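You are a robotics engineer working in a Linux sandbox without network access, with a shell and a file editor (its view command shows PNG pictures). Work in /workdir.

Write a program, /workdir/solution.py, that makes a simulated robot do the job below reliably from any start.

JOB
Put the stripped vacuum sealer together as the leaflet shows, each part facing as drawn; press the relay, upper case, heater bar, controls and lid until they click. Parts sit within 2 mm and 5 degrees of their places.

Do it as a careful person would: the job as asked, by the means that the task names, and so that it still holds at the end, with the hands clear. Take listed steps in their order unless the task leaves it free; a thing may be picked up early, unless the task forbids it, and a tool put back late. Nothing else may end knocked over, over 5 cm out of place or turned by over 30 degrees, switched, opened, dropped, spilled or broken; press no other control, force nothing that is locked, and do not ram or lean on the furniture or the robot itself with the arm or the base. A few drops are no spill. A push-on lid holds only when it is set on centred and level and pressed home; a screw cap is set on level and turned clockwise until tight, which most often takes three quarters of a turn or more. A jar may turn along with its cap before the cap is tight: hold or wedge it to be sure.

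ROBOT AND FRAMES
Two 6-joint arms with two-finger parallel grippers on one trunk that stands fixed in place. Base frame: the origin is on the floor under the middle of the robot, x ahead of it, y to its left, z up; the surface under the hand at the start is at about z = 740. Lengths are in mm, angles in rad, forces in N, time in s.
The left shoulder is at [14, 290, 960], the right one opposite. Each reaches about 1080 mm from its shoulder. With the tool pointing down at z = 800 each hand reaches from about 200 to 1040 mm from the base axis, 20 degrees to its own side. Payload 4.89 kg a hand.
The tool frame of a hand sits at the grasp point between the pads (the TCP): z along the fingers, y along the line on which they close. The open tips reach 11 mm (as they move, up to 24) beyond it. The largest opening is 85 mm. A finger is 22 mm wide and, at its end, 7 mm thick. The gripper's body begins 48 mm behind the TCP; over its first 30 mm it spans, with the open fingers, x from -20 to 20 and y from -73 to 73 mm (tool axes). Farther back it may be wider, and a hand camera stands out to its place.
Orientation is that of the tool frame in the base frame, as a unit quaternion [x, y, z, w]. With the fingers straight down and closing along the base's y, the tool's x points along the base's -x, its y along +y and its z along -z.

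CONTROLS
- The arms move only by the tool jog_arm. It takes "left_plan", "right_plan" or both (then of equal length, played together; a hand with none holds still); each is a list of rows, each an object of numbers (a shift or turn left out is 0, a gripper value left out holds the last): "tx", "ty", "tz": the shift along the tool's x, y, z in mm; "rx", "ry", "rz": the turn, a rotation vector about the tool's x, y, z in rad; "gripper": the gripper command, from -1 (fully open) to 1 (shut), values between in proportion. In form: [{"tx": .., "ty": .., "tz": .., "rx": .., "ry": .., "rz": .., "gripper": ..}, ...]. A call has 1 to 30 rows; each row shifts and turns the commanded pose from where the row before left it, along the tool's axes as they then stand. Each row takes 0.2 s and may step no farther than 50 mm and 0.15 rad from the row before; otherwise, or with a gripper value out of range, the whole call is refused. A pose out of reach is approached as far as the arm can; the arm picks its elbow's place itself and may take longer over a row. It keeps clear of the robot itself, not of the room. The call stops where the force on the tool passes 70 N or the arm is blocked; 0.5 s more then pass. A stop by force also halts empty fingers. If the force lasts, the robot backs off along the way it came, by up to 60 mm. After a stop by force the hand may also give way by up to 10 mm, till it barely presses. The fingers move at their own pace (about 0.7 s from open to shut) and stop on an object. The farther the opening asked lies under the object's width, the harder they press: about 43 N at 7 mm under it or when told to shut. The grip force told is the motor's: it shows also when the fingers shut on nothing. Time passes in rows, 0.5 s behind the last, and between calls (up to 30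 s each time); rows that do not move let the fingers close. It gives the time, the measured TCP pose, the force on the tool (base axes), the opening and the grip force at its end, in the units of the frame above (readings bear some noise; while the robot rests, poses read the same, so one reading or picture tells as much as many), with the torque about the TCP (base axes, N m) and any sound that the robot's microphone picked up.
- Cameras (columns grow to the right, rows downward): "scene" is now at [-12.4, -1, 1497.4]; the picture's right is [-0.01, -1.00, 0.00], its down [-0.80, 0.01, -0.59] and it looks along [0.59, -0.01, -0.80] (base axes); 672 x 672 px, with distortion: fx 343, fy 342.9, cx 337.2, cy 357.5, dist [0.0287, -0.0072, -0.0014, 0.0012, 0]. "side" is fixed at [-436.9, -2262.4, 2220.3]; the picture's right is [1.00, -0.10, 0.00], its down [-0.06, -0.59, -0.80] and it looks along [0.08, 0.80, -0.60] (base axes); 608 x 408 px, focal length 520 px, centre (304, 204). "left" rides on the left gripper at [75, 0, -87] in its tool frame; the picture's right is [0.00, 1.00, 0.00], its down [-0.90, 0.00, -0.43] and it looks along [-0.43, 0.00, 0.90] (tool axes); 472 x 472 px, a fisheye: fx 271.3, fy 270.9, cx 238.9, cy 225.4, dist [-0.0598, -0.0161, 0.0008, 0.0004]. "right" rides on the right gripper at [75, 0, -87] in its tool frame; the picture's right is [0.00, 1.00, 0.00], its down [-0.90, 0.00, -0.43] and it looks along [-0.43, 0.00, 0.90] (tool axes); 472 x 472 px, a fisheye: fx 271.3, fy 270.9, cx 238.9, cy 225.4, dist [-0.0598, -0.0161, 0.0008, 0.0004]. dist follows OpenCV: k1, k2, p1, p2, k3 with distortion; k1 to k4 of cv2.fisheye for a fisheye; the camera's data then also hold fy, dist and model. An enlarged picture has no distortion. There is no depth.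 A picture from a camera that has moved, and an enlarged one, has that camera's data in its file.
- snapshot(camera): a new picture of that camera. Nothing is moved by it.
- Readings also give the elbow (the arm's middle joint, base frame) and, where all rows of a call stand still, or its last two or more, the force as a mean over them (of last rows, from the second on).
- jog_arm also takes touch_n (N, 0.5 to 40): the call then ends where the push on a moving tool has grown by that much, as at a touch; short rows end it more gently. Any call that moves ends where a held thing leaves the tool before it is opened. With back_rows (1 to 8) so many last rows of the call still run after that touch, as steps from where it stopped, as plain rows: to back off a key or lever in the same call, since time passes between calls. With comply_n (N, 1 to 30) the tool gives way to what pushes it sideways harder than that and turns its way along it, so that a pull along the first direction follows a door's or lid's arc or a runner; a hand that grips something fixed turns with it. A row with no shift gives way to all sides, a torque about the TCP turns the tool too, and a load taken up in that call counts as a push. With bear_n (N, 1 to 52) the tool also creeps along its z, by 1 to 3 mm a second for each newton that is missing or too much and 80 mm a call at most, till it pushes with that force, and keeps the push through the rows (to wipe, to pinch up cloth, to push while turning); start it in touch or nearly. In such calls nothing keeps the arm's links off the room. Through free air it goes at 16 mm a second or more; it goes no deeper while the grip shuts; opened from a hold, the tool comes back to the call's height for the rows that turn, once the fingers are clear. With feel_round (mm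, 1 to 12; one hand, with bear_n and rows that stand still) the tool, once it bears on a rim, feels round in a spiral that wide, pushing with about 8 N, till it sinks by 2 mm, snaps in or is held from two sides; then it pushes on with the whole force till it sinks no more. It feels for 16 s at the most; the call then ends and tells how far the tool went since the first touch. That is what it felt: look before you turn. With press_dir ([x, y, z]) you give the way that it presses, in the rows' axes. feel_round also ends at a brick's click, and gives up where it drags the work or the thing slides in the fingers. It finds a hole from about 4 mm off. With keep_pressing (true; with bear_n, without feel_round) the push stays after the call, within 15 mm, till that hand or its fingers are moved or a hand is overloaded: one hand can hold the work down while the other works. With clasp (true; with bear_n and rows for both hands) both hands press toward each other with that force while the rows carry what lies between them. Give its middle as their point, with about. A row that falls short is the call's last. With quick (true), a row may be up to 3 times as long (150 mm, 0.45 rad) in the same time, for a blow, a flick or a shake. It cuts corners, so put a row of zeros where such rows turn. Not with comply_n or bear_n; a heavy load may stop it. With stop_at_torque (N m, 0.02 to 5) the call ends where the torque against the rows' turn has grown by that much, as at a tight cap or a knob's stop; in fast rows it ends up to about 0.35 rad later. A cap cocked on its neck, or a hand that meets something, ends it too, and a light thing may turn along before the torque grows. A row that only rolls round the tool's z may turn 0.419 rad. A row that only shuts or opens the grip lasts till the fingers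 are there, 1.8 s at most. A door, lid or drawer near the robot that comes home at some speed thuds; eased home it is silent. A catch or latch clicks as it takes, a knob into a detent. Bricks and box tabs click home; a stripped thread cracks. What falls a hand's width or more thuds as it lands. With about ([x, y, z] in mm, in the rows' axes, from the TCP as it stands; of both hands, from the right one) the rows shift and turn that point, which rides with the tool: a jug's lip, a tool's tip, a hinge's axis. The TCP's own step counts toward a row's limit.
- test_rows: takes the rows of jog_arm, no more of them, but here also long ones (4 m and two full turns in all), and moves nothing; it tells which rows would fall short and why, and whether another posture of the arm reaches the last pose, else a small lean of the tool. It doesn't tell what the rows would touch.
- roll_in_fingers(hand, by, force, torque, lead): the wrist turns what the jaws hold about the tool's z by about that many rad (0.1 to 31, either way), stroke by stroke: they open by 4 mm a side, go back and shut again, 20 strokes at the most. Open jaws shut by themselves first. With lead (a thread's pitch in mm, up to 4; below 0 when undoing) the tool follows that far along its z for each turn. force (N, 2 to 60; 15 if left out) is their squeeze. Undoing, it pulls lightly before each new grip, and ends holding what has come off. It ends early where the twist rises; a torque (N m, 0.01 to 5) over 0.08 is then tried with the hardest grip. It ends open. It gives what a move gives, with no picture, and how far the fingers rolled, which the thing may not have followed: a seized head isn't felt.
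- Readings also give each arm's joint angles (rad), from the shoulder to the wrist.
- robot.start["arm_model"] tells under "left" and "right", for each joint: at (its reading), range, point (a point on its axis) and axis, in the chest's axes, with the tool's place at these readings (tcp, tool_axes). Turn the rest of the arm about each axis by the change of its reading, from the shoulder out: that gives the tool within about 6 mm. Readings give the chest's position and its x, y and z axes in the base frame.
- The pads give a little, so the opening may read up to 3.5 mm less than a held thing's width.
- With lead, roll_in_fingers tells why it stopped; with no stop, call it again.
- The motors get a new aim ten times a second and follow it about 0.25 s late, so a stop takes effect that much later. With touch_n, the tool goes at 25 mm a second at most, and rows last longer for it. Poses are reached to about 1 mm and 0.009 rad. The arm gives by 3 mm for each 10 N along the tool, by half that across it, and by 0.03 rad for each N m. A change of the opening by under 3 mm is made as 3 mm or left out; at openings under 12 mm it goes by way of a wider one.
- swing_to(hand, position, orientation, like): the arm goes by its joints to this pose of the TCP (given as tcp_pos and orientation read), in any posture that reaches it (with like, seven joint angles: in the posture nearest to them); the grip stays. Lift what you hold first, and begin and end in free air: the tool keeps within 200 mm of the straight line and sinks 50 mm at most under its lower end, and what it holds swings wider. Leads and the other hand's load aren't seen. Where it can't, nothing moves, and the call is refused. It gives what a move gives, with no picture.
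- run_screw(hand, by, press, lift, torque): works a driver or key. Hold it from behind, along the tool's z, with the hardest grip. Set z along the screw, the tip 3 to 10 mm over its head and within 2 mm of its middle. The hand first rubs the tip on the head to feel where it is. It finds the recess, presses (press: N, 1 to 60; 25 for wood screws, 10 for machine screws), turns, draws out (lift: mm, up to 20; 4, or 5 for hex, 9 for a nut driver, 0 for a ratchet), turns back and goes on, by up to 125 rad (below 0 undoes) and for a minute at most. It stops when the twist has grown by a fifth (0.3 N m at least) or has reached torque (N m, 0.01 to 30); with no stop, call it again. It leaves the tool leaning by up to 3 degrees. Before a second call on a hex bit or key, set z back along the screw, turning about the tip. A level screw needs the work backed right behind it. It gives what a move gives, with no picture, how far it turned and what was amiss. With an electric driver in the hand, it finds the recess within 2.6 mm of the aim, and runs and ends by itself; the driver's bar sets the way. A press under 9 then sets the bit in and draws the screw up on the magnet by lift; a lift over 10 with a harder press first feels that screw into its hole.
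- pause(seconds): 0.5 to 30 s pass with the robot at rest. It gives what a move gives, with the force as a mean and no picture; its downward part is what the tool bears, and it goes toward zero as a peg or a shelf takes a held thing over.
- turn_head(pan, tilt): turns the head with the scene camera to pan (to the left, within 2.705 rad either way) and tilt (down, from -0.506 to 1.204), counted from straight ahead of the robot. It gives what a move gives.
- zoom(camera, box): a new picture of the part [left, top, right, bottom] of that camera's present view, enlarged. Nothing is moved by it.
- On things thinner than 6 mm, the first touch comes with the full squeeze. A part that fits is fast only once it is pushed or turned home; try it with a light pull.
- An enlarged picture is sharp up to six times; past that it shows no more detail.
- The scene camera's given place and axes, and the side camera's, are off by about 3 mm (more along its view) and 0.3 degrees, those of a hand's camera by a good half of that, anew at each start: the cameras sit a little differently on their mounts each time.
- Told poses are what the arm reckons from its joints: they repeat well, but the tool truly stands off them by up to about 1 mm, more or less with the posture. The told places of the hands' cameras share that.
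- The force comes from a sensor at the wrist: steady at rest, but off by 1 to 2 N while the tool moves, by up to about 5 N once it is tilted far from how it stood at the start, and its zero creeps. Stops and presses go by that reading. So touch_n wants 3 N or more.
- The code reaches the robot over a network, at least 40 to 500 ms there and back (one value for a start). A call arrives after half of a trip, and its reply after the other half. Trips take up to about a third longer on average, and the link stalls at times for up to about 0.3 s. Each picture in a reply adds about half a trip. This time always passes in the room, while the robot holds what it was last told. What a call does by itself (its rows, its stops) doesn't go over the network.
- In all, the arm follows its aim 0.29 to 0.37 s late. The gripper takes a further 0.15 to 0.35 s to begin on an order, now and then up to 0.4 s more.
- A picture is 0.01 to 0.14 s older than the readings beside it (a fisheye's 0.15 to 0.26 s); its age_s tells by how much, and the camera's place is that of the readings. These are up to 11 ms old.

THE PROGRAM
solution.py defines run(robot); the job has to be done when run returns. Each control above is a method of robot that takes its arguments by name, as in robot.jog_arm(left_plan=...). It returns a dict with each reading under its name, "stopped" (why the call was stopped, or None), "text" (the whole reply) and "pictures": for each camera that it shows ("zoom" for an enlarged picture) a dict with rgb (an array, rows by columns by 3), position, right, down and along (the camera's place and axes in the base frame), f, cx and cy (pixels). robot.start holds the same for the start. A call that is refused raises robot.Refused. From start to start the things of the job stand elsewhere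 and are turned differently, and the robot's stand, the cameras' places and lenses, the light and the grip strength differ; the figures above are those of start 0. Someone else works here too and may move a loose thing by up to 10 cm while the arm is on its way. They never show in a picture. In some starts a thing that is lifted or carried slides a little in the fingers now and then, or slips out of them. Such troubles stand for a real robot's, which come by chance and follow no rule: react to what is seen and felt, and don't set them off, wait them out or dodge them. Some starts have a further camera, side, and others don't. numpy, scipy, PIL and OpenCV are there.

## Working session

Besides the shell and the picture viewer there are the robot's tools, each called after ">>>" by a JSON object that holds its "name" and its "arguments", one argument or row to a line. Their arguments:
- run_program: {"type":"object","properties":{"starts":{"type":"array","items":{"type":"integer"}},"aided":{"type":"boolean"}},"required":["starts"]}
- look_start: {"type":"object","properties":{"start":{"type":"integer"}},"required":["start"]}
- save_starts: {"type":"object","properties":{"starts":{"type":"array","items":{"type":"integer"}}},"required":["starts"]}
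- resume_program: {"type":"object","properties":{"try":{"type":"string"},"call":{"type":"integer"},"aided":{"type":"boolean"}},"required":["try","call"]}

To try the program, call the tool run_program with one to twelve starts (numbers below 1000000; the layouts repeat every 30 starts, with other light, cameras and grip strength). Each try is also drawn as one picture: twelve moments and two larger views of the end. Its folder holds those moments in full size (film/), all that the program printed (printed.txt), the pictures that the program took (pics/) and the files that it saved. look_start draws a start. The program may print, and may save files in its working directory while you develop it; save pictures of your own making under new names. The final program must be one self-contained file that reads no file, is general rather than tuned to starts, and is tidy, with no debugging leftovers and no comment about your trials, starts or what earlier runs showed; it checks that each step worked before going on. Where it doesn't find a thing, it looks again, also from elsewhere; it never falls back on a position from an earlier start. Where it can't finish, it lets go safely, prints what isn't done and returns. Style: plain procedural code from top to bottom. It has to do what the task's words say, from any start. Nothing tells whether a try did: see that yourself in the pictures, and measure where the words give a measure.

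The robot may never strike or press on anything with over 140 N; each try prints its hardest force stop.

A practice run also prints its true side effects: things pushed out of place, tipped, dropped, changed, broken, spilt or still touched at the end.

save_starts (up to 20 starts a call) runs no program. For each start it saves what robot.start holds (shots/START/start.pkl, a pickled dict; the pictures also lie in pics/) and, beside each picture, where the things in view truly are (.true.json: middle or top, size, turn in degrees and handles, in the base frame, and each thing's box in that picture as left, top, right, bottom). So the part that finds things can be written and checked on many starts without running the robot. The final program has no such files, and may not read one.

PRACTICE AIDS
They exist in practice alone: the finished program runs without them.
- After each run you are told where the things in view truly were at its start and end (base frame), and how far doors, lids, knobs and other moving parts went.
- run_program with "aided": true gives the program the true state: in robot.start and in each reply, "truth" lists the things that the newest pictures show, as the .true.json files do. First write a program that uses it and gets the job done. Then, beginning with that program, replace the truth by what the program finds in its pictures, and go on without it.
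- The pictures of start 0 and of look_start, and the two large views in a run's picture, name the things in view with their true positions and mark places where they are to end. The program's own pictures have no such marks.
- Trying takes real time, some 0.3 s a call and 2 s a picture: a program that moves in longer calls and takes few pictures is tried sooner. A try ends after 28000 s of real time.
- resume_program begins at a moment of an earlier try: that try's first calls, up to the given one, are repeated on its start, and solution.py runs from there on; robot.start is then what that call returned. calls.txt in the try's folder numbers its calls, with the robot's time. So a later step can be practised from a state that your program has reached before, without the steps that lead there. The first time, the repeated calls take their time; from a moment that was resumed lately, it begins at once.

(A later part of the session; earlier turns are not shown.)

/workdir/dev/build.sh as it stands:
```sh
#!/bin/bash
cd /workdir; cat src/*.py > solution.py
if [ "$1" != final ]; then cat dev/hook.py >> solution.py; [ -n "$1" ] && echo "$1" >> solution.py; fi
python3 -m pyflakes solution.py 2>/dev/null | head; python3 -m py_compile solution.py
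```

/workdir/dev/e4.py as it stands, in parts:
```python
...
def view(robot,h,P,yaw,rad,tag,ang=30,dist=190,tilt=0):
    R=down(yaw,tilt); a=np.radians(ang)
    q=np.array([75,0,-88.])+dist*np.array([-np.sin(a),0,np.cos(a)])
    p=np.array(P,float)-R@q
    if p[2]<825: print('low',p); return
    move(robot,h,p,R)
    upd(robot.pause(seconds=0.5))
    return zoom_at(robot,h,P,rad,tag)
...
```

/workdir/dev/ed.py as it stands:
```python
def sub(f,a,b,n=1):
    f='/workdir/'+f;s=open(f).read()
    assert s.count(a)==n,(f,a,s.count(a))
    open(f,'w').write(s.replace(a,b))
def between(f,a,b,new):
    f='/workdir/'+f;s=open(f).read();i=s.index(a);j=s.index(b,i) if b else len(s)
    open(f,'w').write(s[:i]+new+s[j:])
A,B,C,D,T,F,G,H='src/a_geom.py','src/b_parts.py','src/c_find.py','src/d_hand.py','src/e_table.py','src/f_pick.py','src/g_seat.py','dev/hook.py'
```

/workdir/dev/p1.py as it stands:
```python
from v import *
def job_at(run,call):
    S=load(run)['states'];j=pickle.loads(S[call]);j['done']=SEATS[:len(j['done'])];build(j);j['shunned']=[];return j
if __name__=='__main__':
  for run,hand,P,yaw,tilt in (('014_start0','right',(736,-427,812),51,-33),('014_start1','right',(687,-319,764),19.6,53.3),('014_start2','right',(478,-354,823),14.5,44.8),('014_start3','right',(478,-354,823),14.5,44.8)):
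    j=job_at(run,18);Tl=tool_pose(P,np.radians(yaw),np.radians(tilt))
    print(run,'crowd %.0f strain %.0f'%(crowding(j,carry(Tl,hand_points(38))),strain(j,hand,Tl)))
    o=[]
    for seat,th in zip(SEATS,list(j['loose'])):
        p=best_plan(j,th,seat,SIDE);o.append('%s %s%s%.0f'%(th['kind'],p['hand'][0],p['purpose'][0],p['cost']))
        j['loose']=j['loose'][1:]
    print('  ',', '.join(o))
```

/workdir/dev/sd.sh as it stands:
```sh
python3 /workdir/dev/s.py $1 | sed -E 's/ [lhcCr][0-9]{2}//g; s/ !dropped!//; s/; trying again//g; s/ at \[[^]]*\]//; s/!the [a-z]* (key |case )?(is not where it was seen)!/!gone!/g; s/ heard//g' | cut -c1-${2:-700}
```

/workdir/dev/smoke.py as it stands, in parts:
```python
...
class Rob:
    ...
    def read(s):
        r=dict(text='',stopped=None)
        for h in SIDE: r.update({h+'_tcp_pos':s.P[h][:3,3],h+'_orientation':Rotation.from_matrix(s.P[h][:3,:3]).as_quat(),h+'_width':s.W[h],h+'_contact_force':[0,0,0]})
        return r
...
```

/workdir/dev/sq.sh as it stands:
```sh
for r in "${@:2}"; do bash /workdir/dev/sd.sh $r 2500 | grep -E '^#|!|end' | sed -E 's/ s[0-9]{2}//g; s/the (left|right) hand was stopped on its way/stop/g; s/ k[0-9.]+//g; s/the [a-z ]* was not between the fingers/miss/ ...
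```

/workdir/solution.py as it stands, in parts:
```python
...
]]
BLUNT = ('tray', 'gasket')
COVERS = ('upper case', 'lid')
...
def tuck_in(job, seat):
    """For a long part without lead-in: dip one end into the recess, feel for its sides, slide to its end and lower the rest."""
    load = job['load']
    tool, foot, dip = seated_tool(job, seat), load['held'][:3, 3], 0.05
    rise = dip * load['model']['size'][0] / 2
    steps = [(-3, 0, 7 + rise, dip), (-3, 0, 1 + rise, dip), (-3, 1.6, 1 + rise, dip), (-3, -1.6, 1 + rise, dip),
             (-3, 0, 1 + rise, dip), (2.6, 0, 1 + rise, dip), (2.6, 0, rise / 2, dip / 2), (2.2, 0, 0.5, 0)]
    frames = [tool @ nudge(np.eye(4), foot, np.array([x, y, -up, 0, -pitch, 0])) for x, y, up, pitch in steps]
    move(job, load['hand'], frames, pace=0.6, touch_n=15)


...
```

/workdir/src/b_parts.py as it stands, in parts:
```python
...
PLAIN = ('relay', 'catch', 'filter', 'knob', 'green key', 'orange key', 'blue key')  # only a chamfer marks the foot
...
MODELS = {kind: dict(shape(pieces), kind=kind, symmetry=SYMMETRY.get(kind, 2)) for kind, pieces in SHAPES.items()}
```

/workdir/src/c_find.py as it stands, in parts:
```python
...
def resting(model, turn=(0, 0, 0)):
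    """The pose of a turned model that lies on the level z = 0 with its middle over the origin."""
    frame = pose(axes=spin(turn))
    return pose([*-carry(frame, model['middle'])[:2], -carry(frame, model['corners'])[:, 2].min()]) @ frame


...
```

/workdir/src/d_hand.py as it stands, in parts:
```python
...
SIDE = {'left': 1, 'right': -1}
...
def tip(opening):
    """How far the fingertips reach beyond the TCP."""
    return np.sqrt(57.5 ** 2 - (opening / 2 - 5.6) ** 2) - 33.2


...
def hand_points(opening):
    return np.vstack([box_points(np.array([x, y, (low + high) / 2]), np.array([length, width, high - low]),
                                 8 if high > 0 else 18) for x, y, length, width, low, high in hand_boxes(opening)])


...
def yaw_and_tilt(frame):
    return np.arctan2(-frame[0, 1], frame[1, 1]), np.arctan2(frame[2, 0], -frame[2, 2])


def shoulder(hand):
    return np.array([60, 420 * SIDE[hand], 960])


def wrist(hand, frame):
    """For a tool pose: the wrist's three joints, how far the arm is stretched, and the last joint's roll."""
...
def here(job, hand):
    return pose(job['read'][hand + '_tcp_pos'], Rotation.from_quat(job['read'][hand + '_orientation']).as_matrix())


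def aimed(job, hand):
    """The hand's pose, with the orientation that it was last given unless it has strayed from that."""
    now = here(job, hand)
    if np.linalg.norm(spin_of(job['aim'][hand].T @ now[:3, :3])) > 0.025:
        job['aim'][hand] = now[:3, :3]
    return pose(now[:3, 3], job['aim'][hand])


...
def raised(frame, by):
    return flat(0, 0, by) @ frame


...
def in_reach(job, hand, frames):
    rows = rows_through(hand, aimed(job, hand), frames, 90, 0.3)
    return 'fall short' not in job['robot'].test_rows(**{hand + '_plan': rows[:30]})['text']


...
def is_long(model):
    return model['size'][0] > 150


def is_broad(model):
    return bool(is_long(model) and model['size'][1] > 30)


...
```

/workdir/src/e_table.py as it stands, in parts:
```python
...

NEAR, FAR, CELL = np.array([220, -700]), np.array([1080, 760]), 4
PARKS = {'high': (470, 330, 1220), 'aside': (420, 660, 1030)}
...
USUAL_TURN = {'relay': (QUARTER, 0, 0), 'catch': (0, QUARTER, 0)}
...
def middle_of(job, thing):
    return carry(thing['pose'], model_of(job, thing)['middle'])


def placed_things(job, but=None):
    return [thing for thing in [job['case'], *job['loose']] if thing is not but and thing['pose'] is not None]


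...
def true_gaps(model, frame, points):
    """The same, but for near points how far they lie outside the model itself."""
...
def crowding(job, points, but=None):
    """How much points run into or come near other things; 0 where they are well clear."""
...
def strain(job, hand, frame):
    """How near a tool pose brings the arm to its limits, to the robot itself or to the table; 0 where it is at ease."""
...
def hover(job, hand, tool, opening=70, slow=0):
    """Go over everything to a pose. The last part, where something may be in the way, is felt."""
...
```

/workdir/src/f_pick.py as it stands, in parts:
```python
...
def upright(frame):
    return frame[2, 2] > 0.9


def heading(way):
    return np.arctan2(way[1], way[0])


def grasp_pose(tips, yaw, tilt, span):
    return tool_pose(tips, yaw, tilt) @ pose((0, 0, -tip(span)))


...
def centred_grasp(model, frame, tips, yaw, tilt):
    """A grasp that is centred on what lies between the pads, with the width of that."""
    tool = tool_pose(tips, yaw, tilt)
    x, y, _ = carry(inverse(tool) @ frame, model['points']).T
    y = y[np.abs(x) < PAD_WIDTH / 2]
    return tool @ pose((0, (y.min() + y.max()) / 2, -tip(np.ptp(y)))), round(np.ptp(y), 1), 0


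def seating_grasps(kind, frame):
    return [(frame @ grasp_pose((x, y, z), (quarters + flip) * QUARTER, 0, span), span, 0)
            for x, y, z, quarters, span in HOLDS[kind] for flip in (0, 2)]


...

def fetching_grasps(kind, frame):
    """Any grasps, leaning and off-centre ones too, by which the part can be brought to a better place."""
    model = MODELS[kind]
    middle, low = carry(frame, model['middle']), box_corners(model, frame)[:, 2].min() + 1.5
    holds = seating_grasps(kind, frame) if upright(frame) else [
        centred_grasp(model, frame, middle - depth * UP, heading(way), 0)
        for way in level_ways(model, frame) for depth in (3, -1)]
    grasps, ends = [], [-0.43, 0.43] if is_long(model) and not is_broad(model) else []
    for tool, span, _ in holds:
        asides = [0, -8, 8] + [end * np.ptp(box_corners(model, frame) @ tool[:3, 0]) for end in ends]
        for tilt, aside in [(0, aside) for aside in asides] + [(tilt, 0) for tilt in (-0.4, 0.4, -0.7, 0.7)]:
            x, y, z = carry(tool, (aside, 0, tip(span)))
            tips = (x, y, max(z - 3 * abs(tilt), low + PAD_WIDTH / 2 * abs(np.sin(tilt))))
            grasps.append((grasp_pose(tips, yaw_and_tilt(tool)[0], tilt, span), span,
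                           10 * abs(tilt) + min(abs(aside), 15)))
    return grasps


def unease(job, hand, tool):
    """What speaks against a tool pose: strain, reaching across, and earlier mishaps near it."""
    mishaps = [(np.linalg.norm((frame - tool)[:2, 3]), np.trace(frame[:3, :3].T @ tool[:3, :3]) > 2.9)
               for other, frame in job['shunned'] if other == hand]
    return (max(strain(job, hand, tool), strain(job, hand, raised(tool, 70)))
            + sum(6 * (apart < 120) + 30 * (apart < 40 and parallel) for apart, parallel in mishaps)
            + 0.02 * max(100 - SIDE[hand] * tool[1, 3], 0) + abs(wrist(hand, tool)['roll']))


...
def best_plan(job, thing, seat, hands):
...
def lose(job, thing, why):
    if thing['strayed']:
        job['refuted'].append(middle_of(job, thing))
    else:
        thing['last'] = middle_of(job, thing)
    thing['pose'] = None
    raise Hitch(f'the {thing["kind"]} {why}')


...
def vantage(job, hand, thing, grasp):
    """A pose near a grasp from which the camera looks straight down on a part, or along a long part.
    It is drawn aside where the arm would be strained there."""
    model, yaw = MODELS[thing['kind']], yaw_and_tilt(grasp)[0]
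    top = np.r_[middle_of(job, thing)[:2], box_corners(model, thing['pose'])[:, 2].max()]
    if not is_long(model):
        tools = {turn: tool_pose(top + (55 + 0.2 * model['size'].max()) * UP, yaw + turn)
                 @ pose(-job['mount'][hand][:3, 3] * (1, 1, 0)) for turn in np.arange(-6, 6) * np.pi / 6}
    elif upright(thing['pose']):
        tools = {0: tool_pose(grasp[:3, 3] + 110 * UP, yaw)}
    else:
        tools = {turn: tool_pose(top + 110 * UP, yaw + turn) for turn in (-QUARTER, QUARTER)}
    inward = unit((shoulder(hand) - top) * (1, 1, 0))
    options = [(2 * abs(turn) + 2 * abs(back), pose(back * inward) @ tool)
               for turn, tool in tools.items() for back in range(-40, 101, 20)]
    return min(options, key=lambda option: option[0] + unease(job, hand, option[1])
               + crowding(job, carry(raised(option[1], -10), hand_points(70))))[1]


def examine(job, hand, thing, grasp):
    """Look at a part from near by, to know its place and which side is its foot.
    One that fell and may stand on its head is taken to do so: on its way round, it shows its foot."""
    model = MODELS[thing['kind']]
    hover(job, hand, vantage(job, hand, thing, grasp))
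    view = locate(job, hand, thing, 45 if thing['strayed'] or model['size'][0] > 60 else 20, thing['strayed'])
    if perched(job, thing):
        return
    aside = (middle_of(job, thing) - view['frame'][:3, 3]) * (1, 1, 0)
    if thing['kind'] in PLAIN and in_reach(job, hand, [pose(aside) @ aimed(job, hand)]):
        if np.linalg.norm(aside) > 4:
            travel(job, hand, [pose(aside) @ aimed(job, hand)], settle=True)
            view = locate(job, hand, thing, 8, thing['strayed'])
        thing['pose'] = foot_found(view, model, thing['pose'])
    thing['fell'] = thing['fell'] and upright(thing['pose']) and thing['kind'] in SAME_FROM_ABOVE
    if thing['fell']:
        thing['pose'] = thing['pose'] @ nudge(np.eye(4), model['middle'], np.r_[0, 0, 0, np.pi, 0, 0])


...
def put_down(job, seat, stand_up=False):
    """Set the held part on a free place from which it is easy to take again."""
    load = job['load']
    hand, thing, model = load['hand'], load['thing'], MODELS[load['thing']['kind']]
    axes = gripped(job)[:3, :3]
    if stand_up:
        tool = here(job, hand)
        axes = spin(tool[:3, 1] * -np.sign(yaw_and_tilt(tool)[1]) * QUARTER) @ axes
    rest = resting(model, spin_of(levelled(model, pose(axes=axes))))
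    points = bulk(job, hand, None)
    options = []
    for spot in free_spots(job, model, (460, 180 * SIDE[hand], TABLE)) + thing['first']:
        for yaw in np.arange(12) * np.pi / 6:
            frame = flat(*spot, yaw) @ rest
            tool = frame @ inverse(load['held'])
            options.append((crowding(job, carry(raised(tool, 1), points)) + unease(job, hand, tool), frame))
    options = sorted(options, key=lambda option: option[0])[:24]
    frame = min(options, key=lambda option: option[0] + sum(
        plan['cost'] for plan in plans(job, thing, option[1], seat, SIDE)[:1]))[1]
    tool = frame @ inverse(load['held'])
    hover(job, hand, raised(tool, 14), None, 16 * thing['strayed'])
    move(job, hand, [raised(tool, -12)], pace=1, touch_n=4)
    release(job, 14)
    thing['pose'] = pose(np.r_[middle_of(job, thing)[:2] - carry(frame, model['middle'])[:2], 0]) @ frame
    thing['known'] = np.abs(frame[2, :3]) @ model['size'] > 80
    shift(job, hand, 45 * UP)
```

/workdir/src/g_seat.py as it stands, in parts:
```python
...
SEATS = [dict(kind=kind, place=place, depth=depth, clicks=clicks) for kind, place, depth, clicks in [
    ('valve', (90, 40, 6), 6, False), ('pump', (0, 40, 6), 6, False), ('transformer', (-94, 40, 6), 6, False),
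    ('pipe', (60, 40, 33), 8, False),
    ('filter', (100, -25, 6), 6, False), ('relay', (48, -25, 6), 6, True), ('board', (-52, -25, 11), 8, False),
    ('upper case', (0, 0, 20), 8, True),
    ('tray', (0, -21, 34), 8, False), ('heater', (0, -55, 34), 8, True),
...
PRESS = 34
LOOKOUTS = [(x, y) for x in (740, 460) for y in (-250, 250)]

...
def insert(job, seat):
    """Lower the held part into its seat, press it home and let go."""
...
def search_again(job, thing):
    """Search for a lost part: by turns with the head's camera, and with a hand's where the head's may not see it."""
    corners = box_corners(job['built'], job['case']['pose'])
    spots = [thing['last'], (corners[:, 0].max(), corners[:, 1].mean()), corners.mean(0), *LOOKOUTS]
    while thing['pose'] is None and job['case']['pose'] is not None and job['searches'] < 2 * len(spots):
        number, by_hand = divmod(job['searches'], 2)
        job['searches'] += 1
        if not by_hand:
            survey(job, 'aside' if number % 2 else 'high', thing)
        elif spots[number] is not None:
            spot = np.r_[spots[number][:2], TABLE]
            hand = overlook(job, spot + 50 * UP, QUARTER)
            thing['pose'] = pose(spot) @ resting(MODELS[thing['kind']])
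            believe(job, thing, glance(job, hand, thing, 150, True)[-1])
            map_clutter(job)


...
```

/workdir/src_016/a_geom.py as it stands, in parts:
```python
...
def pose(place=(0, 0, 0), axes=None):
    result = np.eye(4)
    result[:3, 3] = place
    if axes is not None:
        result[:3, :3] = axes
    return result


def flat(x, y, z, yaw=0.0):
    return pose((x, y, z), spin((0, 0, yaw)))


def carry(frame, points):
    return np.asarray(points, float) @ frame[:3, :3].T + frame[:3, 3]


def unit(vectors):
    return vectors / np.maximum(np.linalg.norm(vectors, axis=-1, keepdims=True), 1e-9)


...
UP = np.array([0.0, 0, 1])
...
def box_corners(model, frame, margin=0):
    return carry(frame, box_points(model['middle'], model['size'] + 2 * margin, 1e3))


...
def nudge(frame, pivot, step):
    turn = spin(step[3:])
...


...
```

View /workdir/pics/m.png

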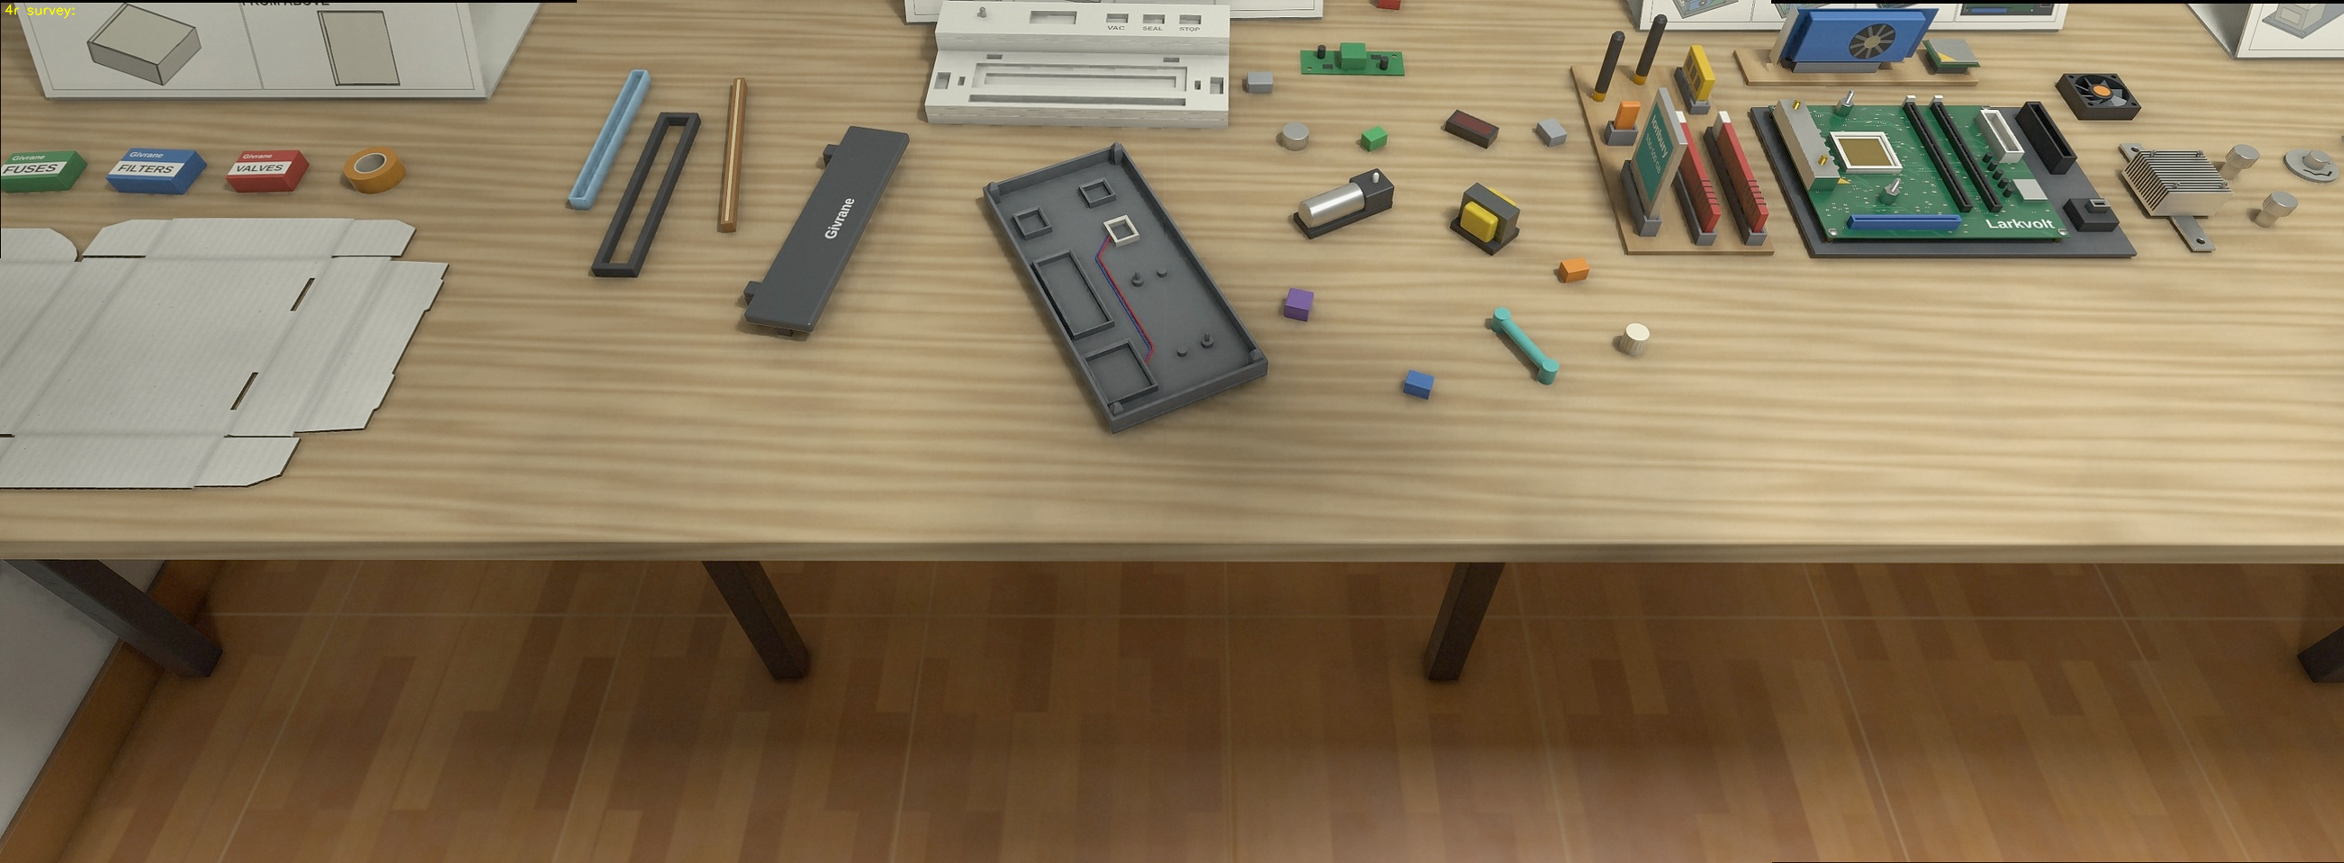

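```bash
cd /workdir/dev && cat > /tmp/e1.py <<'E'
from ed import *
sub(T,"np.array([220, -700]), np.array([1080, 760]), 4","np.array([200, -700]), np.array([1220, 800]), 4")
between(F,'def fetching_grasps(','def unease(','''def leaning_grasp(model, frame, hold, span, aside, tilt, roll):
    """An upright grasp shifted aside, leant about the fingertips and raised till they clear the table and the part."""
    tips = carry(hold, (aside, 0, tip(span))) - 3 * abs(tilt) * UP
    tool = nudge(grasp_pose(tips, yaw_and_tilt(hold)[0], tilt, span), tips, np.r_[0, 0, 0, roll * hold[:3, 0]])
    pads = carry(tool, [(x, s * (span / 2 + y), tip(span + 14)) for x in (-10, 10) for s in (-1, 1) for y in (7, 13)])
    rise = max(box_corners(model, frame)[:, 2].min() + 1 - pads[:, 2].min(), 0)
    while (tilt or roll) and rise < 15 and true_gaps(model, frame, pads + rise * UP).min() < 0.5:
        rise += 1
    return raised(tool, rise), span + 6 * abs(roll), 10 * abs(tilt) + 300 * abs(roll) + min(abs(aside), 15) + rise


def fetching_grasps(kind, frame):
    """Any grasps, leaning and off-centre ones too, by which the part can be brought to a better place."""
    model = MODELS[kind]
    holds = seating_grasps(kind, frame) if upright(frame) else [
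        centred_grasp(model, frame, carry(frame, model['middle']) - depth * UP, heading(way), 0)
        for way in level_ways(model, frame) for depth in (3, -1)]
    grasps, ends = [], [-0.43, 0.43] if is_long(model) and not is_broad(model) else []
    for hold, span, _ in holds:
        asides = [-8, 8] + [end * np.ptp(box_corners(model, frame) @ hold[:3, 0]) for end in ends]
        grasps += [leaning_grasp(model, frame, hold, span, aside, 0, 0) for aside in asides]
        grasps += [leaning_grasp(model, frame, hold, span, 0, tilt, roll) for tilt in (0, -0.4, 0.4, -0.7, 0.7)
                   for roll in ((0, -0.2, 0.2) if len(holds) == 2 else (0,))]
    return grasps


''')
between(F,'''    inward = unit((shoulder(hand) - top)''','def examine(','''    across = unit(np.cross(UP, shoulder(hand) - top))
    options = [(2 * abs(turn) + 250 * lean, nudge(tool, top, np.r_[60 * lean * UP, lean * across]))
               for turn, tool in tools.items() for lean in (0, 0.15, 0.3, 0.45, 0.6)]
    return min(options, key=lambda option: option[0] + unease(job, hand, option[1])
               + crowding(job, carry(raised(option[1], -10), hand_points(70))))[1]


''')
sub(F,"It is drawn aside where the arm would be strained there.","It leans toward the shoulder if the part lies far out.")
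sub(F,'''    aside = (middle_of(job, thing) - view['frame'][:3, 3]) * (1, 1, 0)
    if thing['kind'] in PLAIN and in_reach(job, hand, [pose(aside) @ aimed(job, hand)]):
''','''    aside = (middle_of(job, thing) - view['frame'][:3, 3]) * (1, 1, 0)
    if thing['kind'] in PLAIN and here(job, hand)[2, 2] < -0.995:
''')
sub(F,'''    if thing['strayed']:
        job['refuted'].append(middle_of(job, thing))
    else:
        thing['last'] = middle_of(job, thing)
''','''    job['refuted'].append(middle_of(job, thing))
    if not thing['strayed']:
        thing['last'] = middle_of(job, thing)
''')
sub(F,'''    hover(job, hand, raised(tool, 14), None, 16 * thing['strayed'])
''','''    hover(job, hand, raised(tool, 30 if thing['strayed'] or abs(tool[2, 1]) > 0.1 else 14), None)
''')
sub(G,"LOOKOUTS = [(x, y) for x in (740, 460) for y in (-250, 250)]","LOOKOUTS = np.array([(x, y, 0) for x in (200, -80) for y in (-300, 250)])  # from the middle of the case")
sub(G,"corners.mean(0), *LOOKOUTS]","corners.mean(0), *(corners.mean(0) + LOOKOUTS)]")
E
python3 -c "import sys;sys.path.insert(0,'.');exec(open('/tmp/e1.py').read())"; cat > /tmp/t1.py <<'E'
from p1 import *
j=job_at('038_start17',20)
for t in placed_things(j): t['pose']=pose((-5,8,0))@t['pose']
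j['slant']=np.array([5,-8.])
j['loose'][0]['pose']=flat(1075,-205,740,np.radians(80))
j['detour']=40;j['clutter']=np.zeros((1,1))
for seat in SEATS[len(j['done']):]:
    th=[t for t in j['loose'] if t['kind']==seat['kind']][0]
    t0=time.time();p=best_plan(j,th,seat,SIDE);tool=th['pose']@p['hold'];h=p['hand']
    v=vantage(j,h,th,tool)
    if p['cost']>10 or v[2,2]>-.999:
      pads=carry(tool,[(x,s*p['span']/2,tip(p['span'])) for s in (-1,1) for x in (-10,10)])[:,2]-740
      print(th['kind'],middle_of(j,th).round(),h,p['purpose'],'%.0f'%p['cost'],np.degrees(yaw_and_tilt(tool)).round(),'roll %.2f'%tool[2,1],'pads',pads.round(1),'stretch %.0f %.0f'%(wrist(h,tool)['stretch'],wrist(h,raised(tool,70))['stretch']),'| van',v[:3,3].round(),'lean %.2f'%np.arccos(-v[2,2]),'str %.0f'%wrist(h,v)['stretch'],'%.1f s'%(time.time()-t0))
    j['loose']=[t for t in j['loose'] if t is not th]
E
python3 -c "import sys;sys.path.insert(0,'.');exec(open('/tmp/t1.py').read())"; cd ..;  grep -n -A75 '^== gasket' runs/038_start18/log.txt | cut -c1-170 | grep -v 'refit_load' | sed -n 10,36p
```

```text
valve [1075. -205.  758.] right fetch 50 [-10. -40.] roll 0.00 pads [19.3  6.5 19.3  6.5] stretch 796 793 | van [1009. -265.  834.] lean 0.30 str 788 0.3 s
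board [ 981. -163.  748.] right fetch 109 [ 88. -23.] roll -0.20 pads [15.1  7.4 10.1  2.4] stretch 775 779 | van [ 912. -198.  831.] lean nan str 779 0.2 s
upper case [953. 101. 766.] left fetch 171 [89. 40.] roll -0.20 pads [33.9 46.6 23.6 36.2] stretch 803 805 | van [944. 131. 930.] lean 0.45 str 738 0.1 s
416-   #339 t593 l n1  -> [605.6 449.  769.2] y5.2 t-0.3 F[-0.6, 0.1, 3.1] w32.4/8 
417-     best v84 close_on gasket m0.73 d[-0.8 -0.0 0.0 | 0.0 0.0 -0.1]
418-  held [1.1 0.1 29.2 | 180.0 -0.3 -179.9] vs plan [0.9 0.1 0.2 | 0.0 0.3 0.1]
419-   #343 t598 l n17  -> [506.5 139.  851.6] y-86.8 t-0.5 F[0.4, 0.4, -0.3] w32.4/9 
420-     best v86 refit_case built m0.65 d[-0.0 -0.5 0.0 | -0.0 0.0 0.2]
421-   #345 t601 l n12 {'touch_n': 6} -> [507.5 138.9 822.3] y-86.8 t-0.5 F[0.1, 0.5, -0.1] w32.4/8 
425-     best v87 refit_case built m0.69 d[0.2 0.2 0.0 | 0.0 0.0 -0.0]
426-   #348 t603 l n1  -> [506.5 139.1 822.3] y-86.7 t-0.4 F[0.2, 0.3, -0.2] w32.4/9 
427-   #350 t614 l n49 {'touch_n': 15} -> [506.4 141.1 808.9] y-86.7 t-0.5 F[0.0, 0.8, 1.9] w32.4/8 
428-      to go 1.7 off [-1.89  0.28]
429-   #351 t616 l n14 {'touch_n': 10} -> [506.5 140.9 808.6] y-86.7 t-0.4 F[-0.2, -0.2, 1.3] w32.4/9 TOUCH 6 (
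430-      to go 1.4 off [-1.73  0.33]
431-   #352 t620 l n18 {'touch_n': 20} -> [506.7 141.2 805.8] y-86.7 t-0.3 F[0.2, -0.1, 0.3] w32.4/9 TOUCH 15 
432-      to go -1.4 off [-2.1   0.54]
433-   #353 t621 l n1  -> [506.2 141.3 805.6] y-86.7 t-0.3 F[-0.2, 0.1, -0.1] w43.5/0 
434-   #354 t622 l n1  -> [506.3 141.4 830.6] y-86.7 t-0.3 F[0.4, -0.1, -0.7] w43.5/0 
435-   #355 t624 l n1  -> [506.3 141.4 830.4] y-86.7 t-0.3 F[0.5, -0.3, -0.9] w0.0/25 
436-   #356 t625 l n5  -> [500.5 230.2 825.2] y-86.8 t0.1 F[0.3, -0.4, 0.1] w0.0/25 
437-   #357 t628 l n20 {'touch_n': 8} -> [500.5 230.2 817.3] y-86.8 t0.2 F[0.9, -0.7, 1.9] w0.0/26 TOUCH 14 
438-   #358 t630 l n1  -> [501.8 229.1 833.8] y-86.8 t0.1 F[0.0, 0.3, -0.4] w0.0/26 
439-  proud 3.3
440-   #359 t630 l n1  -> [501.7 229.1 833.6] y-86.8 t0.1 F[-0.1, 0.0, -0.3] w0.0/25 
441-   #360 t632 l n7  -> [512.5  50.6 824.3] y-86.8 t0.1 F[-0.2, 0.1, 0.5] w0.0/26 
442-   #361 t636 l n19 {'touch_n': 8} -> [511.3  50.5 813.7] y-86.8 t0.1 F[0.4, -0.1, 1.7] w0.0/26 TOUCH 17 
443-   #362 t637 l n1  -> [510.9  50.2 833.1] y-86.8 t0.2 F[0.9, 0.2, -0.3] w0.0/26 
444-  proud -0.3
445- HITCH the gasket is not home<string>:13: RuntimeWarning: invalid value encountered in arccos
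```

```bash
cd /workdir && for d in runs/03[5-8]_* runs/020_*; do awk -v d=${d#runs/} '/^== /{p=($2=="gasket"||$2=="tray"); if(p)printf "\n%s %s:",substr(d,1,11),substr($2,1,1)} p&&/to go/{gsub(/[\[\]]/," ");printf " %s(%s,%s)",$3,$5,$6} p&&/proud/{printf " P%s",$2} p&&/touch_n.: 15/{match($0,/ t-?[0-9.]+ F[^w]*/);printf " {%s}",substr($0,RSTART+1,RLENGTH-2)}' $d/log.txt; done | sed 's/, /,/g' | grep ' g:' | cut -c1-260; python3 dev/v.py 038_start18 | tr ' ' '\n' | grep gasket | tr '\n' ' '
```

```text
035_start10 g: {t-0.5 F[-0.8,3.4,3.4]} 0.4(0.76,0.32) 0.1(0.77,0.24) P-1.3 P-1.0
035_start11 g: {t-0.2 F[0.0,-3.6,0.1]} 0.8(-1.24,-0.13) 0.0(-1.14,-0.12) P-0.7 P-0.5
035_start12 g: {t-0.5 F[-0.4,-2.6,-0.7]} 0.7(-0.78,0.49) -0.1(-0.86,0.31) P-0.4 P-0.4
035_start14 g: {t-0.5 F[3.4,-2.1,-0.5]} 0.7(0.42,0.29) -0.1(0.45,0.08) P0.1 P-0.2
035_start15 g: {t-0.2 F[3.8,1.9,0.7]} 0.5(-0.69,0.43) -0.1(-0.68,0.1) P-0.1 P-0.1
036_start13 g: {t-0.1 F[3.0,-0.1,-0.5]} 1.7(0.68,-0.04) -0.0(0.88,-0.01) P-0.7 P-1.0
037_start12 g: {t-0.5 F[-0.1,-2.1,0.9]} 0.1(-0.84,-0.11) 0.1(-0.88,-0.06) P-0.8 P-0.5
038_start16 g: {t-0.7 F[2.5,1.3,0.6]} 0.9(0.82,-0.21) -0.4(0.83,0.19) P-0.1 P-0.2
038_start18 g: {t-0.5 F[0.0,0.8,1.9]} 1.7(-1.89,0.28) 1.4(-1.73,0.33) -1.4(-2.1,0.54) P3.3 P-0.3 {t-0.1 F[0.3,0.0,3.2]} 1.7(-2.43,0.26) 1.6(-2.45,0.3) -1.3(-2.01,0.23) P3.3 P-0.4 {t-0.2 F[0.8,-6.4,0.2]} 1.0(-0.7,0.49) -0.1(-1.11,0.7) P-0.7 P-0.5
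038_start19 g: {t-0.3 F[0.8,4.1,1.5]} 0.5(0.75,0.63) 0.2(0.75,0.63) P-0.8 P-0.8
020_start1 g: {t-0.2 F[0.0,-0.6,0.5]} 0.1(-0.87,0.73) -0.0(-0.77,0.83) P-0.7 P-0.8
020_start3 g: {t-0.4 F[0.2,-3.5,0.2]} 0.3(-0.65,-0.35) 0.2(-0.65,-0.25) P-0.4 P-0.6
020_start6 g: {t-0.4 F[0.6,1.2,4.1]} 1.8(0.97,-0.49) -1.3(0.47,-0.16) P-0.4 P-0.8
020_start7 g: {t-0.7 F[-0.1,0.4,2.2]} 0.2(-0.43,0.23) -1.0(-0.18,0.42) P-0.8 P-0.9
020_start9 g: {t-0.1 F[-0.8,-3.0,-0.6]} 0.5(-0.98,-0.08) -0.2(-0.92,-0.05) P-0.6 P-0.5
81:locate:gasket 82:locate:gasket 83:locate:gasket 84:close_on:gasket 85:close_on:gasket 86:bring_over:gasket 87:line_up:gasket 88:line_up:gasket 89:close_on:gasket 90:close_on:gasket 91:locate:gasket 92:locate:gasket 93:locate:gasket 94:close_on:gasket 95:close_on:gasket 96:bring_over:gasket 97:line_up:gasket 98:line_up:gasket 99:close_on:gasket 100:close_on:gasket 101:locate:gasket 102:locate:gasket 103:locate:gasket 104:close_on:gasket 105:close_on:gasket 106:bring_over:gasket 107:line_up:gasket 108:line_up:gasket 
```

```bash
cd /workdir/dev && cat > /tmp/e1.py <<'E'
from ed import *
sub(G,"BLUNT = ('tray', 'gasket')","BLUNT = {'tray': 3, 'gasket': 1.2}  # how far short of the recess's end their own end is dipped in")
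between(G,"    steps = [(-3, 0, 7 + rise","    frames = [tool @ nudge",'''    short = -BLUNT[seat['kind']]
    steps = [(short, 0, 7 + rise, dip), *((short, aside, 1 + rise, dip) for aside in (0, 1.6, -1.6, 0)),
             (2.6, 0, 1 + rise, dip), (2.6, 0, rise / 2, dip / 2), (2.2, 0, 0.5, 0)]
''')
E
python3 -c "import sys;sys.path.insert(0,'.');exec(open('/tmp/e1.py').read())"; cd ..; bash dev/build.sh; python3 -m py_compile solution.py && echo ok
```

```text
ok
```

>>> {"name": "run_program", "arguments": {
  "starts": [17,18]
}}

```text
start 17: the program ran to its end; ended at 1137 s after 605 calls; force stops 0; side effects: none; picture: runs/039_start17/film.png
truly, at the start (base frame, mm): lower case middle [684.0, 60.0, 754.0], turned 26.0 degrees; transformer middle [745.0, -253.0, 759.0], turned -137.0 degrees; small pump middle [767.0, -134.0, 757.0], turned -62.0 degrees; air valve middle [1075.0, -205.0, 757.0], turned 80.0 degrees; air filter middle [617.0, -351.0, 750.0], turned -165.0 degrees; air pipe middle [612.0, -263.0, 748.0], turned -152.0 degrees; control board middle [978.0, -159.0, 748.0], turned -91.0 degrees; drip tray middle [862.0, 531.0, 747.0], turned -2.0 degrees; oblong gasket middle [791.0, 478.0, 746.0], turned 179.0 degrees; relay middle [656.0, -89.0, 747.0], turned -16.0 degrees; upper case middle [951.0, 103.0, 766.0], turned -92.0 degrees; heater bar middle [843.0, 414.0, 746.0], turned -170.0 degrees; lid catch middle [941.0, -67.0, 746.0], turned -179.0 degrees; lid catch middle [869.0, -333.0, 746.0], turned -80.0 degrees; green key top middle [859.0, -169.0, 747.0], turned 122.0 degrees; orange key top middle [694.0, -319.0, 747.0], turned -76.0 degrees
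truly, at the end (base frame, mm): lower case middle [684.0, 58.0, 754.0], turned 26.0 degrees; transformer middle [583.0, 54.0, 765.0], turned -154.0 degrees; small pump middle [667.0, 94.0, 763.0], turned 26.0 degrees; air filter middle [786.0, 80.0, 756.0], turned -161.0 degrees; air pipe middle [722.0, 120.0, 781.0], turned -154.0 degrees; control board middle [649.0, 13.0, 759.0], turned -154.0 degrees; drip tray middle [693.0, 39.0, 781.0], turned 26.0 degrees; oblong gasket middle [693.0, 39.0, 784.0], turned -154.0 degrees; relay middle [739.0, 57.0, 756.0], turned -154.0 degrees; upper case middle [684.0, 58.0, 786.0], turned 26.0 degrees; heater bar middle [709.0, 9.0, 780.0], turned -154.0 degrees; lid catch middle [582.0, -25.0, 783.0], turned -154.0 degrees; lid catch middle [814.0, 88.0, 783.0], turned -154.0 degrees; green key top middle [695.0, 110.0, 804.0], turned -154.0 degrees; orange key top middle [726.0, 125.0, 804.0], turned 26.0 degrees; blue key top middle [758.0, 141.0, 804.0], turned 26.0 degrees
The sealer is put together.

start 18: the program ran to its end; ended at 1056 s after 601 calls; force stops 0; side effects: none; picture: runs/039_start18/film.png
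truly, at the start (base frame, mm): lower case middle [527.0, 141.0, 754.0], turned -87.0 degrees; transformer middle [609.0, -102.0, 759.0], turned 101.0 degrees; small pump middle [598.0, -239.0, 757.0], turned 133.0 degrees; air valve middle [506.0, -101.0, 757.0], turned 42.0 degrees; air filter middle [477.0, -59.0, 750.0], turned 56.0 degrees; air pipe middle [382.0, -175.0, 748.0], turned -5.0 degrees; control board middle [694.0, -119.0, 748.0], turned -65.0 degrees; drip tray middle [655.0, 519.0, 747.0], turned 11.0 degrees; oblong gasket middle [605.0, 449.0, 746.0], turned 5.0 degrees; relay middle [761.0, -116.0, 747.0], turned 135.0 degrees; upper case middle [695.0, 145.0, 766.0], turned -86.0 degrees; heater bar middle [525.0, 623.0, 746.0], turned 35.0 degrees; lid catch middle [367.0, -258.0, 746.0], turned -80.0 degrees; lid catch middle [431.0, -84.0, 746.0], turned 41.0 degrees; green key top middle [556.0, -111.0, 747.0], turned 157.0 degrees; orange key top middle [760.0, -187.0, 747.0], turned 61.0 degrees
truly, at the end (base frame, mm): lower case middle [528.0, 141.0, 754.0], turned -87.0 degrees; transformer middle [563.0, 237.0, 765.0], turned 93.0 degrees; small pump middle [568.0, 144.0, 763.0], turned -87.0 degrees; air valve middle [573.0, 54.0, 763.0], turned 93.0 degrees; air filter middle [509.0, 40.0, 756.0], turned 62.0 degrees; air pipe middle [572.0, 83.0, 781.0], turned 93.0 degrees; control board middle [500.0, 191.0, 759.0], turned -87.0 degrees; drip tray middle [507.0, 140.0, 781.0], turned -87.0 degrees; oblong gasket middle [507.0, 140.0, 784.0], turned -87.0 degrees; relay middle [506.0, 92.0, 756.0], turned 93.0 degrees; upper case middle [528.0, 141.0, 786.0], turned -87.0 degrees; heater bar middle [473.0, 138.0, 780.0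], turned 93.0 degrees; lid catch middle [505.0, 11.0, 783.0], turned -86.0 degrees; lid catch middle [491.0, 268.0, 783.0], turned 93.0 degrees; green key top middle [572.0, 112.0, 804.0], turned 93.0 degrees; orange key top middle [574.0, 77.0, 804.0], turned 93.0 degrees
the board is not where it was seen; trying again
The sealer is put together.
```

```bash
cd /workdir && bash dev/sq.sh 200 039; for k in valve board 'upper case'; do grep -A32 "^== $k" runs/039_start17/log.txt | cut -c1-150 | grep -v 'best v.* locate\|sightings' | awk '{print} /put down/{c=4} c&&!--c{exit}' ; done | grep -v 'n1  ->\|n2  ->' | head -60
```

```text
# 039_start17
end 668 s real, 605 calls, 150 views
# 039_start18
board@202: !gone! SURVEY T >12.5 >0.2 [-0.4]
upper case@243: T >13.4 >1.2 SNAP >-2.8
end 681 s real, 601 calls, 146 views
== valve (call 20, 86 s real)
   #22 t46 r n13  -> [ 418.9 -659.8 1030.6] y0.2 t-0.0 F[0.5, 0.6, -0.4] w70.6/0 
   #24 t50 l n15  -> [689.   50.2 924.5] y-64.3 t0.0 F[0.9, 0.1, 0.1] w70.6/0 
  located lower case [684.3 59.4 740.0 | 0.0 -0.0 25.9] [684.26  59.43 754.  ]
  plan 198.4 right 22 36 fetch
   #29 t60 l n19  -> [ 420.4  661.1 1029.6] y-0.1 t-0.1 F[0.9, -0.3, 0.0] w70.6/0 
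   #31 t67 r n26  -> [1013.9 -272.   834.4] y-131.3 t13.6 F[-0.4, -1.2, 0.2] w70.6/0 
  located valve [1074.9 -204.9 740.0 | 0.0 -0.0 80.5] [1074.87 -204.9   757.5 ]
  plan 123.8 right 22 36 fetch
   #37 t80 r n49  -> [1060.2 -201.8  868. ] y-9.6 t-40.2 F[-1.1, -1.7, 1.0] w36.3/0 
   #38 t86 r n27 {'touch_n': 8} -> [1058.7 -201.5  771.8] y-9.7 t-40.1 F[-1.1, -1.5, 1.6] w36.3/0 
     best v10 close_on valve m0.55 d[1.5 -0.3 0.0 | -0.0 0.0 -0.1]
  held [6.6 -0.0 35.9 | -139.9 -0.1 90.1] vs plan [-1.7 0.0 2.0 | 0.1 0.0 0.1]
   #42 t94 r n21  -> [ 612.8 -432.5  819.9] y-69.8 t-40.1 F[-2.1, 0.5, 0.0] w21.8/35 
   #43 t97 r n11 {'touch_n': 8} -> [ 614.  -433.1  785.2] y-69.8 t-40.1 F[-2.2, 0.4, 0.4] w21.8/35 
   #44 t101 r n26 {'touch_n': 4} -> [ 614.3 -433.1  772.1] y-69.8 t-40.1 F[-2.4, 0.8, 0.7] w21.8/35 TOUCH 18 
  put down
  plan 5.4 right 18 32 seat
   #48 t109 r n18  -> [ 693.2 -425.3  837.3] y20.0 t-0.1 F[-0.6, -0.4, 0.0] w69.8/0 
  located valve [619.9 -449.1 740.0 | 0.0 0.0 -159.9] [ 619.9  -449.13  757.5 ]
== board (call 195, 230 s real)
  plan 109.4 right 25.2 39.2 fetch
   #197 t374 r n28  -> [ 911.8 -197.3  830.7] y-151.6 t0.1 F[0.3, -0.2, 0.3] w69.8/0 
  located board [978.0 -158.9 740.0 | -0.0 -0.0 88.4] [ 978.02 -158.94  748.  ]
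  plan 109.4 right 25.2 39.2 fetch
   #202 t384 r n38  -> [ 963.8 -167.1  817.4] y88.2 t-23.1 F[0.6, -1.8, 0.8] w38.6/0 
   #203 t388 r n15 {'touch_n': 8} -> [ 973.8 -168.2  770.3] y88.1 t-23.1 F[1.4, -2.2, 0.8] w38.6/0 
     best v48 close_on board m0.69 d[-0.6 -0.0 0.0 | -0.0 -0.0 1.7]
  held [3.7 2.3 32.4 | -167.8 -22.7 178.2] vs plan [0.5 0.3 0.6 | -0.7 -0.3 -1.5]
   #207 t395 r n17  -> [ 611.  -242.9  816.8] y-1.8 t-23.0 F[-0.4, -0.7, -0.2] w25.4/35 
   #208 t397 r n6 {'touch_n': 8} -> [ 611.1 -245.3  801.1] y-1.8 t-23.0 F[-1.3, -0.8, -0.1] w25.4/35 
   #209 t404 r n43 {'touch_n': 4} -> [ 610.7 -245.5  772.7] y-1.7 t-23.1 F[-0.7, -0.5, 1.1] w25.4/34 TOUCH 30 
  put down
  plan 2.4 right 24 38 seat
   #213 t410 r n9  -> [ 695.8 -252.2  831.5] y-0.2 t-0.2 F[0.6, -0.6, 0.1] w70.6/0 
  located board [619.6 -249.5 740.0 | 0.0 0.0 0.3] [ 619.62 -249.52  748.  ]
== upper case (call 233, 264 s real)
  plan 172.4 left 52.2 66.2 fetch
   #235 t450 r n21  -> [ 419.1 -660.5 1029. ] y-0.1 t-0.2 F[0.4, -0.6, -0.3] w69.8/0 
   #237 t455 l n21  -> [941.9 128.8 930.8] y90.4 t8.5 F[0.6, -0.2, 0.3] w70.6/0 
  located upper case [949.5 103.2 740.0 | 0.0 0.0 -91.5] [949.54 103.22 766.  ]
  plan 150.8 left 52.2 66.2 fetch
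   #242 t466 l n11  -> [979.7 116.3 829.7] y88.7 t40.3 F[1.9, 0.0, 1.0] w66.3/0 
   #243 t469 l n12 {'touch_n': 8} -> [988.1 115.4 790.6] y88.7 t40.3 F[2.3, 0.0, 0.9] w66.3/0 
     best v57 close_on upper case m0.75 d[0.3 0.1 -0.0 | 0.0 -0.0 -0.0]
  held [-17.2 46.3 40.6 | 168.5 -40.3 0.0] vs plan [-0.2 -0.3 -0.1 | -0.0 -0.2 0.0]
   #251 t489 l n63  -> [ 617.  -225.8  837. ] y-151.8 t40.4 F[0.0, 0.5, -2.1] w52.6/39 
   #252 t491 l n7 {'touch_n': 8} -> [ 615.4 -223.8  821.5] y-151.8 t40.4 F[0.3, -0.3, -1.4] w52.3/39 
   #253 t498 l n44 {'touch_n': 4} -> [ 615.6 -224.7  796. ] y-151.7 t40.4 F[0.7, -0.2, -1.5] w52.3/39 TOUCH 30 
  put down
  plan 4.4 right 51 65 seat
   #258 t509 l n35  -> [ 421.5  660.1 1029.3] y-0.2 t-0.3 F[1.1, -0.6, 0.5] w69.8/0 
   #260 t513 r n16  -> [ 626.3 -216.2  896.3] y28.0 t-0.1 F[0.7, -0.2, -0.3] w69.8/0 
```

```bash
cd /workdir/dev && cat > /tmp/t1.py <<'E'
from p1 import *
j=job_at('039_start17',20)
j['detour']=40;j['clutter']=np.zeros((1,1));loose=j['loose']
rng=np.random.default_rng(0)
for seat,th in zip(SEATS,loose):
    k=seat['kind']
    if k in ('orange key','green key') or is_long(MODELS[k]): continue
    j['loose']=[th];out=[]
    for x,y in ((280,-150),(280,-330),(950,-60),(1000,-200),(1040,-200),(1080,-250)):
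        bad=0
        for yaw in np.arange(8)*np.pi/8+0.1:
            th['pose']=flat(x,y,740,yaw)@resting(MODELS[k],USUAL_TURN.get(k,(0,0,0)))
            p=best_plan(j,th,seat,SIDE);tool=th['pose']@p['hold']
            bad+=strain(j,p['hand'],tool)>85
        out.append(bad)
    print(k,out,end='; ')
E
time python3 -c "import sys;sys.path.insert(0,'.');exec(open('/tmp/t1.py').read())"
```

```text
valve [0, 0, 0, 0, 0, np.int64(2)]; pump [0, 0, 0, np.int64(0), np.int64(2), np.int64(3)]; transformer [0, 0, 0, 0, 0, np.int64(2)]; pipe [0, 0, 0, np.int64(0), np.int64(2), np.int64(3)]; filter [0, 0, 0, 0, 0, 0]; relay [0, 0, 0, 0, 0, np.int64(2)]; board [0, 0, 0, np.int64(0), np.int64(2), np.int64(3)]; knob [0, 0, 0, 0, 0, 0]; catch [0, 0, 0, 0, 0, np.int64(2)]; catch [0, 0, 0, 0, 0, np.int64(2)]; blue key [0, 0, 0, 0, 0, np.int64(2)]; display [0, 0, 0, 0, 0, np.int64(2)]; 
real	0m59.354s
user	0m58.861s
sys	0m0.158s
```

```bash
cd /workdir/dev && cat > /tmp/e1.py <<'E'
from ed import *
sub(F,'''        grasps += [leaning_grasp(model, frame, hold, span, 0, tilt, roll) for tilt in (0, -0.4, 0.4, -0.7, 0.7)
                   for roll in ((0, -0.2, 0.2) if len(holds) == 2 else (0,))]
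''','''        inward = np.sign(np.cross(UP, hold[:3, 0]) @ hold[:3, 3])
        grasps += [leaning_grasp(model, frame, hold, span, 0, tilt, inward * roll) for tilt in (0, -0.4, 0.4, -0.7, 0.7)
                   for roll in ((0, 0.2, 0.35) if model['symmetry'] < 4 else (0,))]
''')
E
python3 -c "import sys;sys.path.insert(0,'.');exec(open('/tmp/e1.py').read())"; cat > /tmp/t1.py <<'E'
from p1 import *
j=job_at('039_start17',20)
j['detour']=40;j['clutter']=np.zeros((1,1));loose=j['loose']
for seat,th in zip(SEATS,loose):
    k=seat['kind']
    if k in ('orange key','green key','knob','filter') or (is_long(MODELS[k]) and k!='upper case'): continue
    j['loose']=[th];out=[]
    for x,y in ((1040,-200),(1080,-250)) if k!='upper case' else ((940,0),(965,100)):
        bad=0;hi=0
        for yaw in np.arange(8)*np.pi/8+0.1 if k!='upper case' else -np.pi/2+np.array([-.08,0,.08]):
            th['pose']=flat(x,y,740,yaw)@resting(MODELS[k],USUAL_TURN.get(k,(0,0,0)))
            p=best_plan(j,th,seat,SIDE);tool=th['pose']@p['hold']
            bad+=int(strain(j,p['hand'],tool)>85)
            pads=carry(tool,[(x_,s*p['span']/2,tip(p['span'])) for s in (-1,1) for x_ in (-9,9)])[:,2].reshape(2,2)-740
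            hi=max(hi,pads.min(1).max())
        out.append('%d/%.0f'%(bad,hi))
    print(k,*out,end='; ')
E
time python3 -c "import sys;sys.path.insert(0,'.');exec(open('/tmp/t1.py').read())"
```

```text
valve 0/7 0/10; pump 0/18 3/22; transformer 0/12 0/17; pipe 0/9 2/10; relay 0/1 0/8; board 0/13 2/14; upper case 0/42 0/43; catch 0/2 0/8; catch 0/2 0/8; blue key 0/1 0/8; display 0/1 0/11; 
real	0m16.660s
user	0m16.394s
sys	0m0.142s
```

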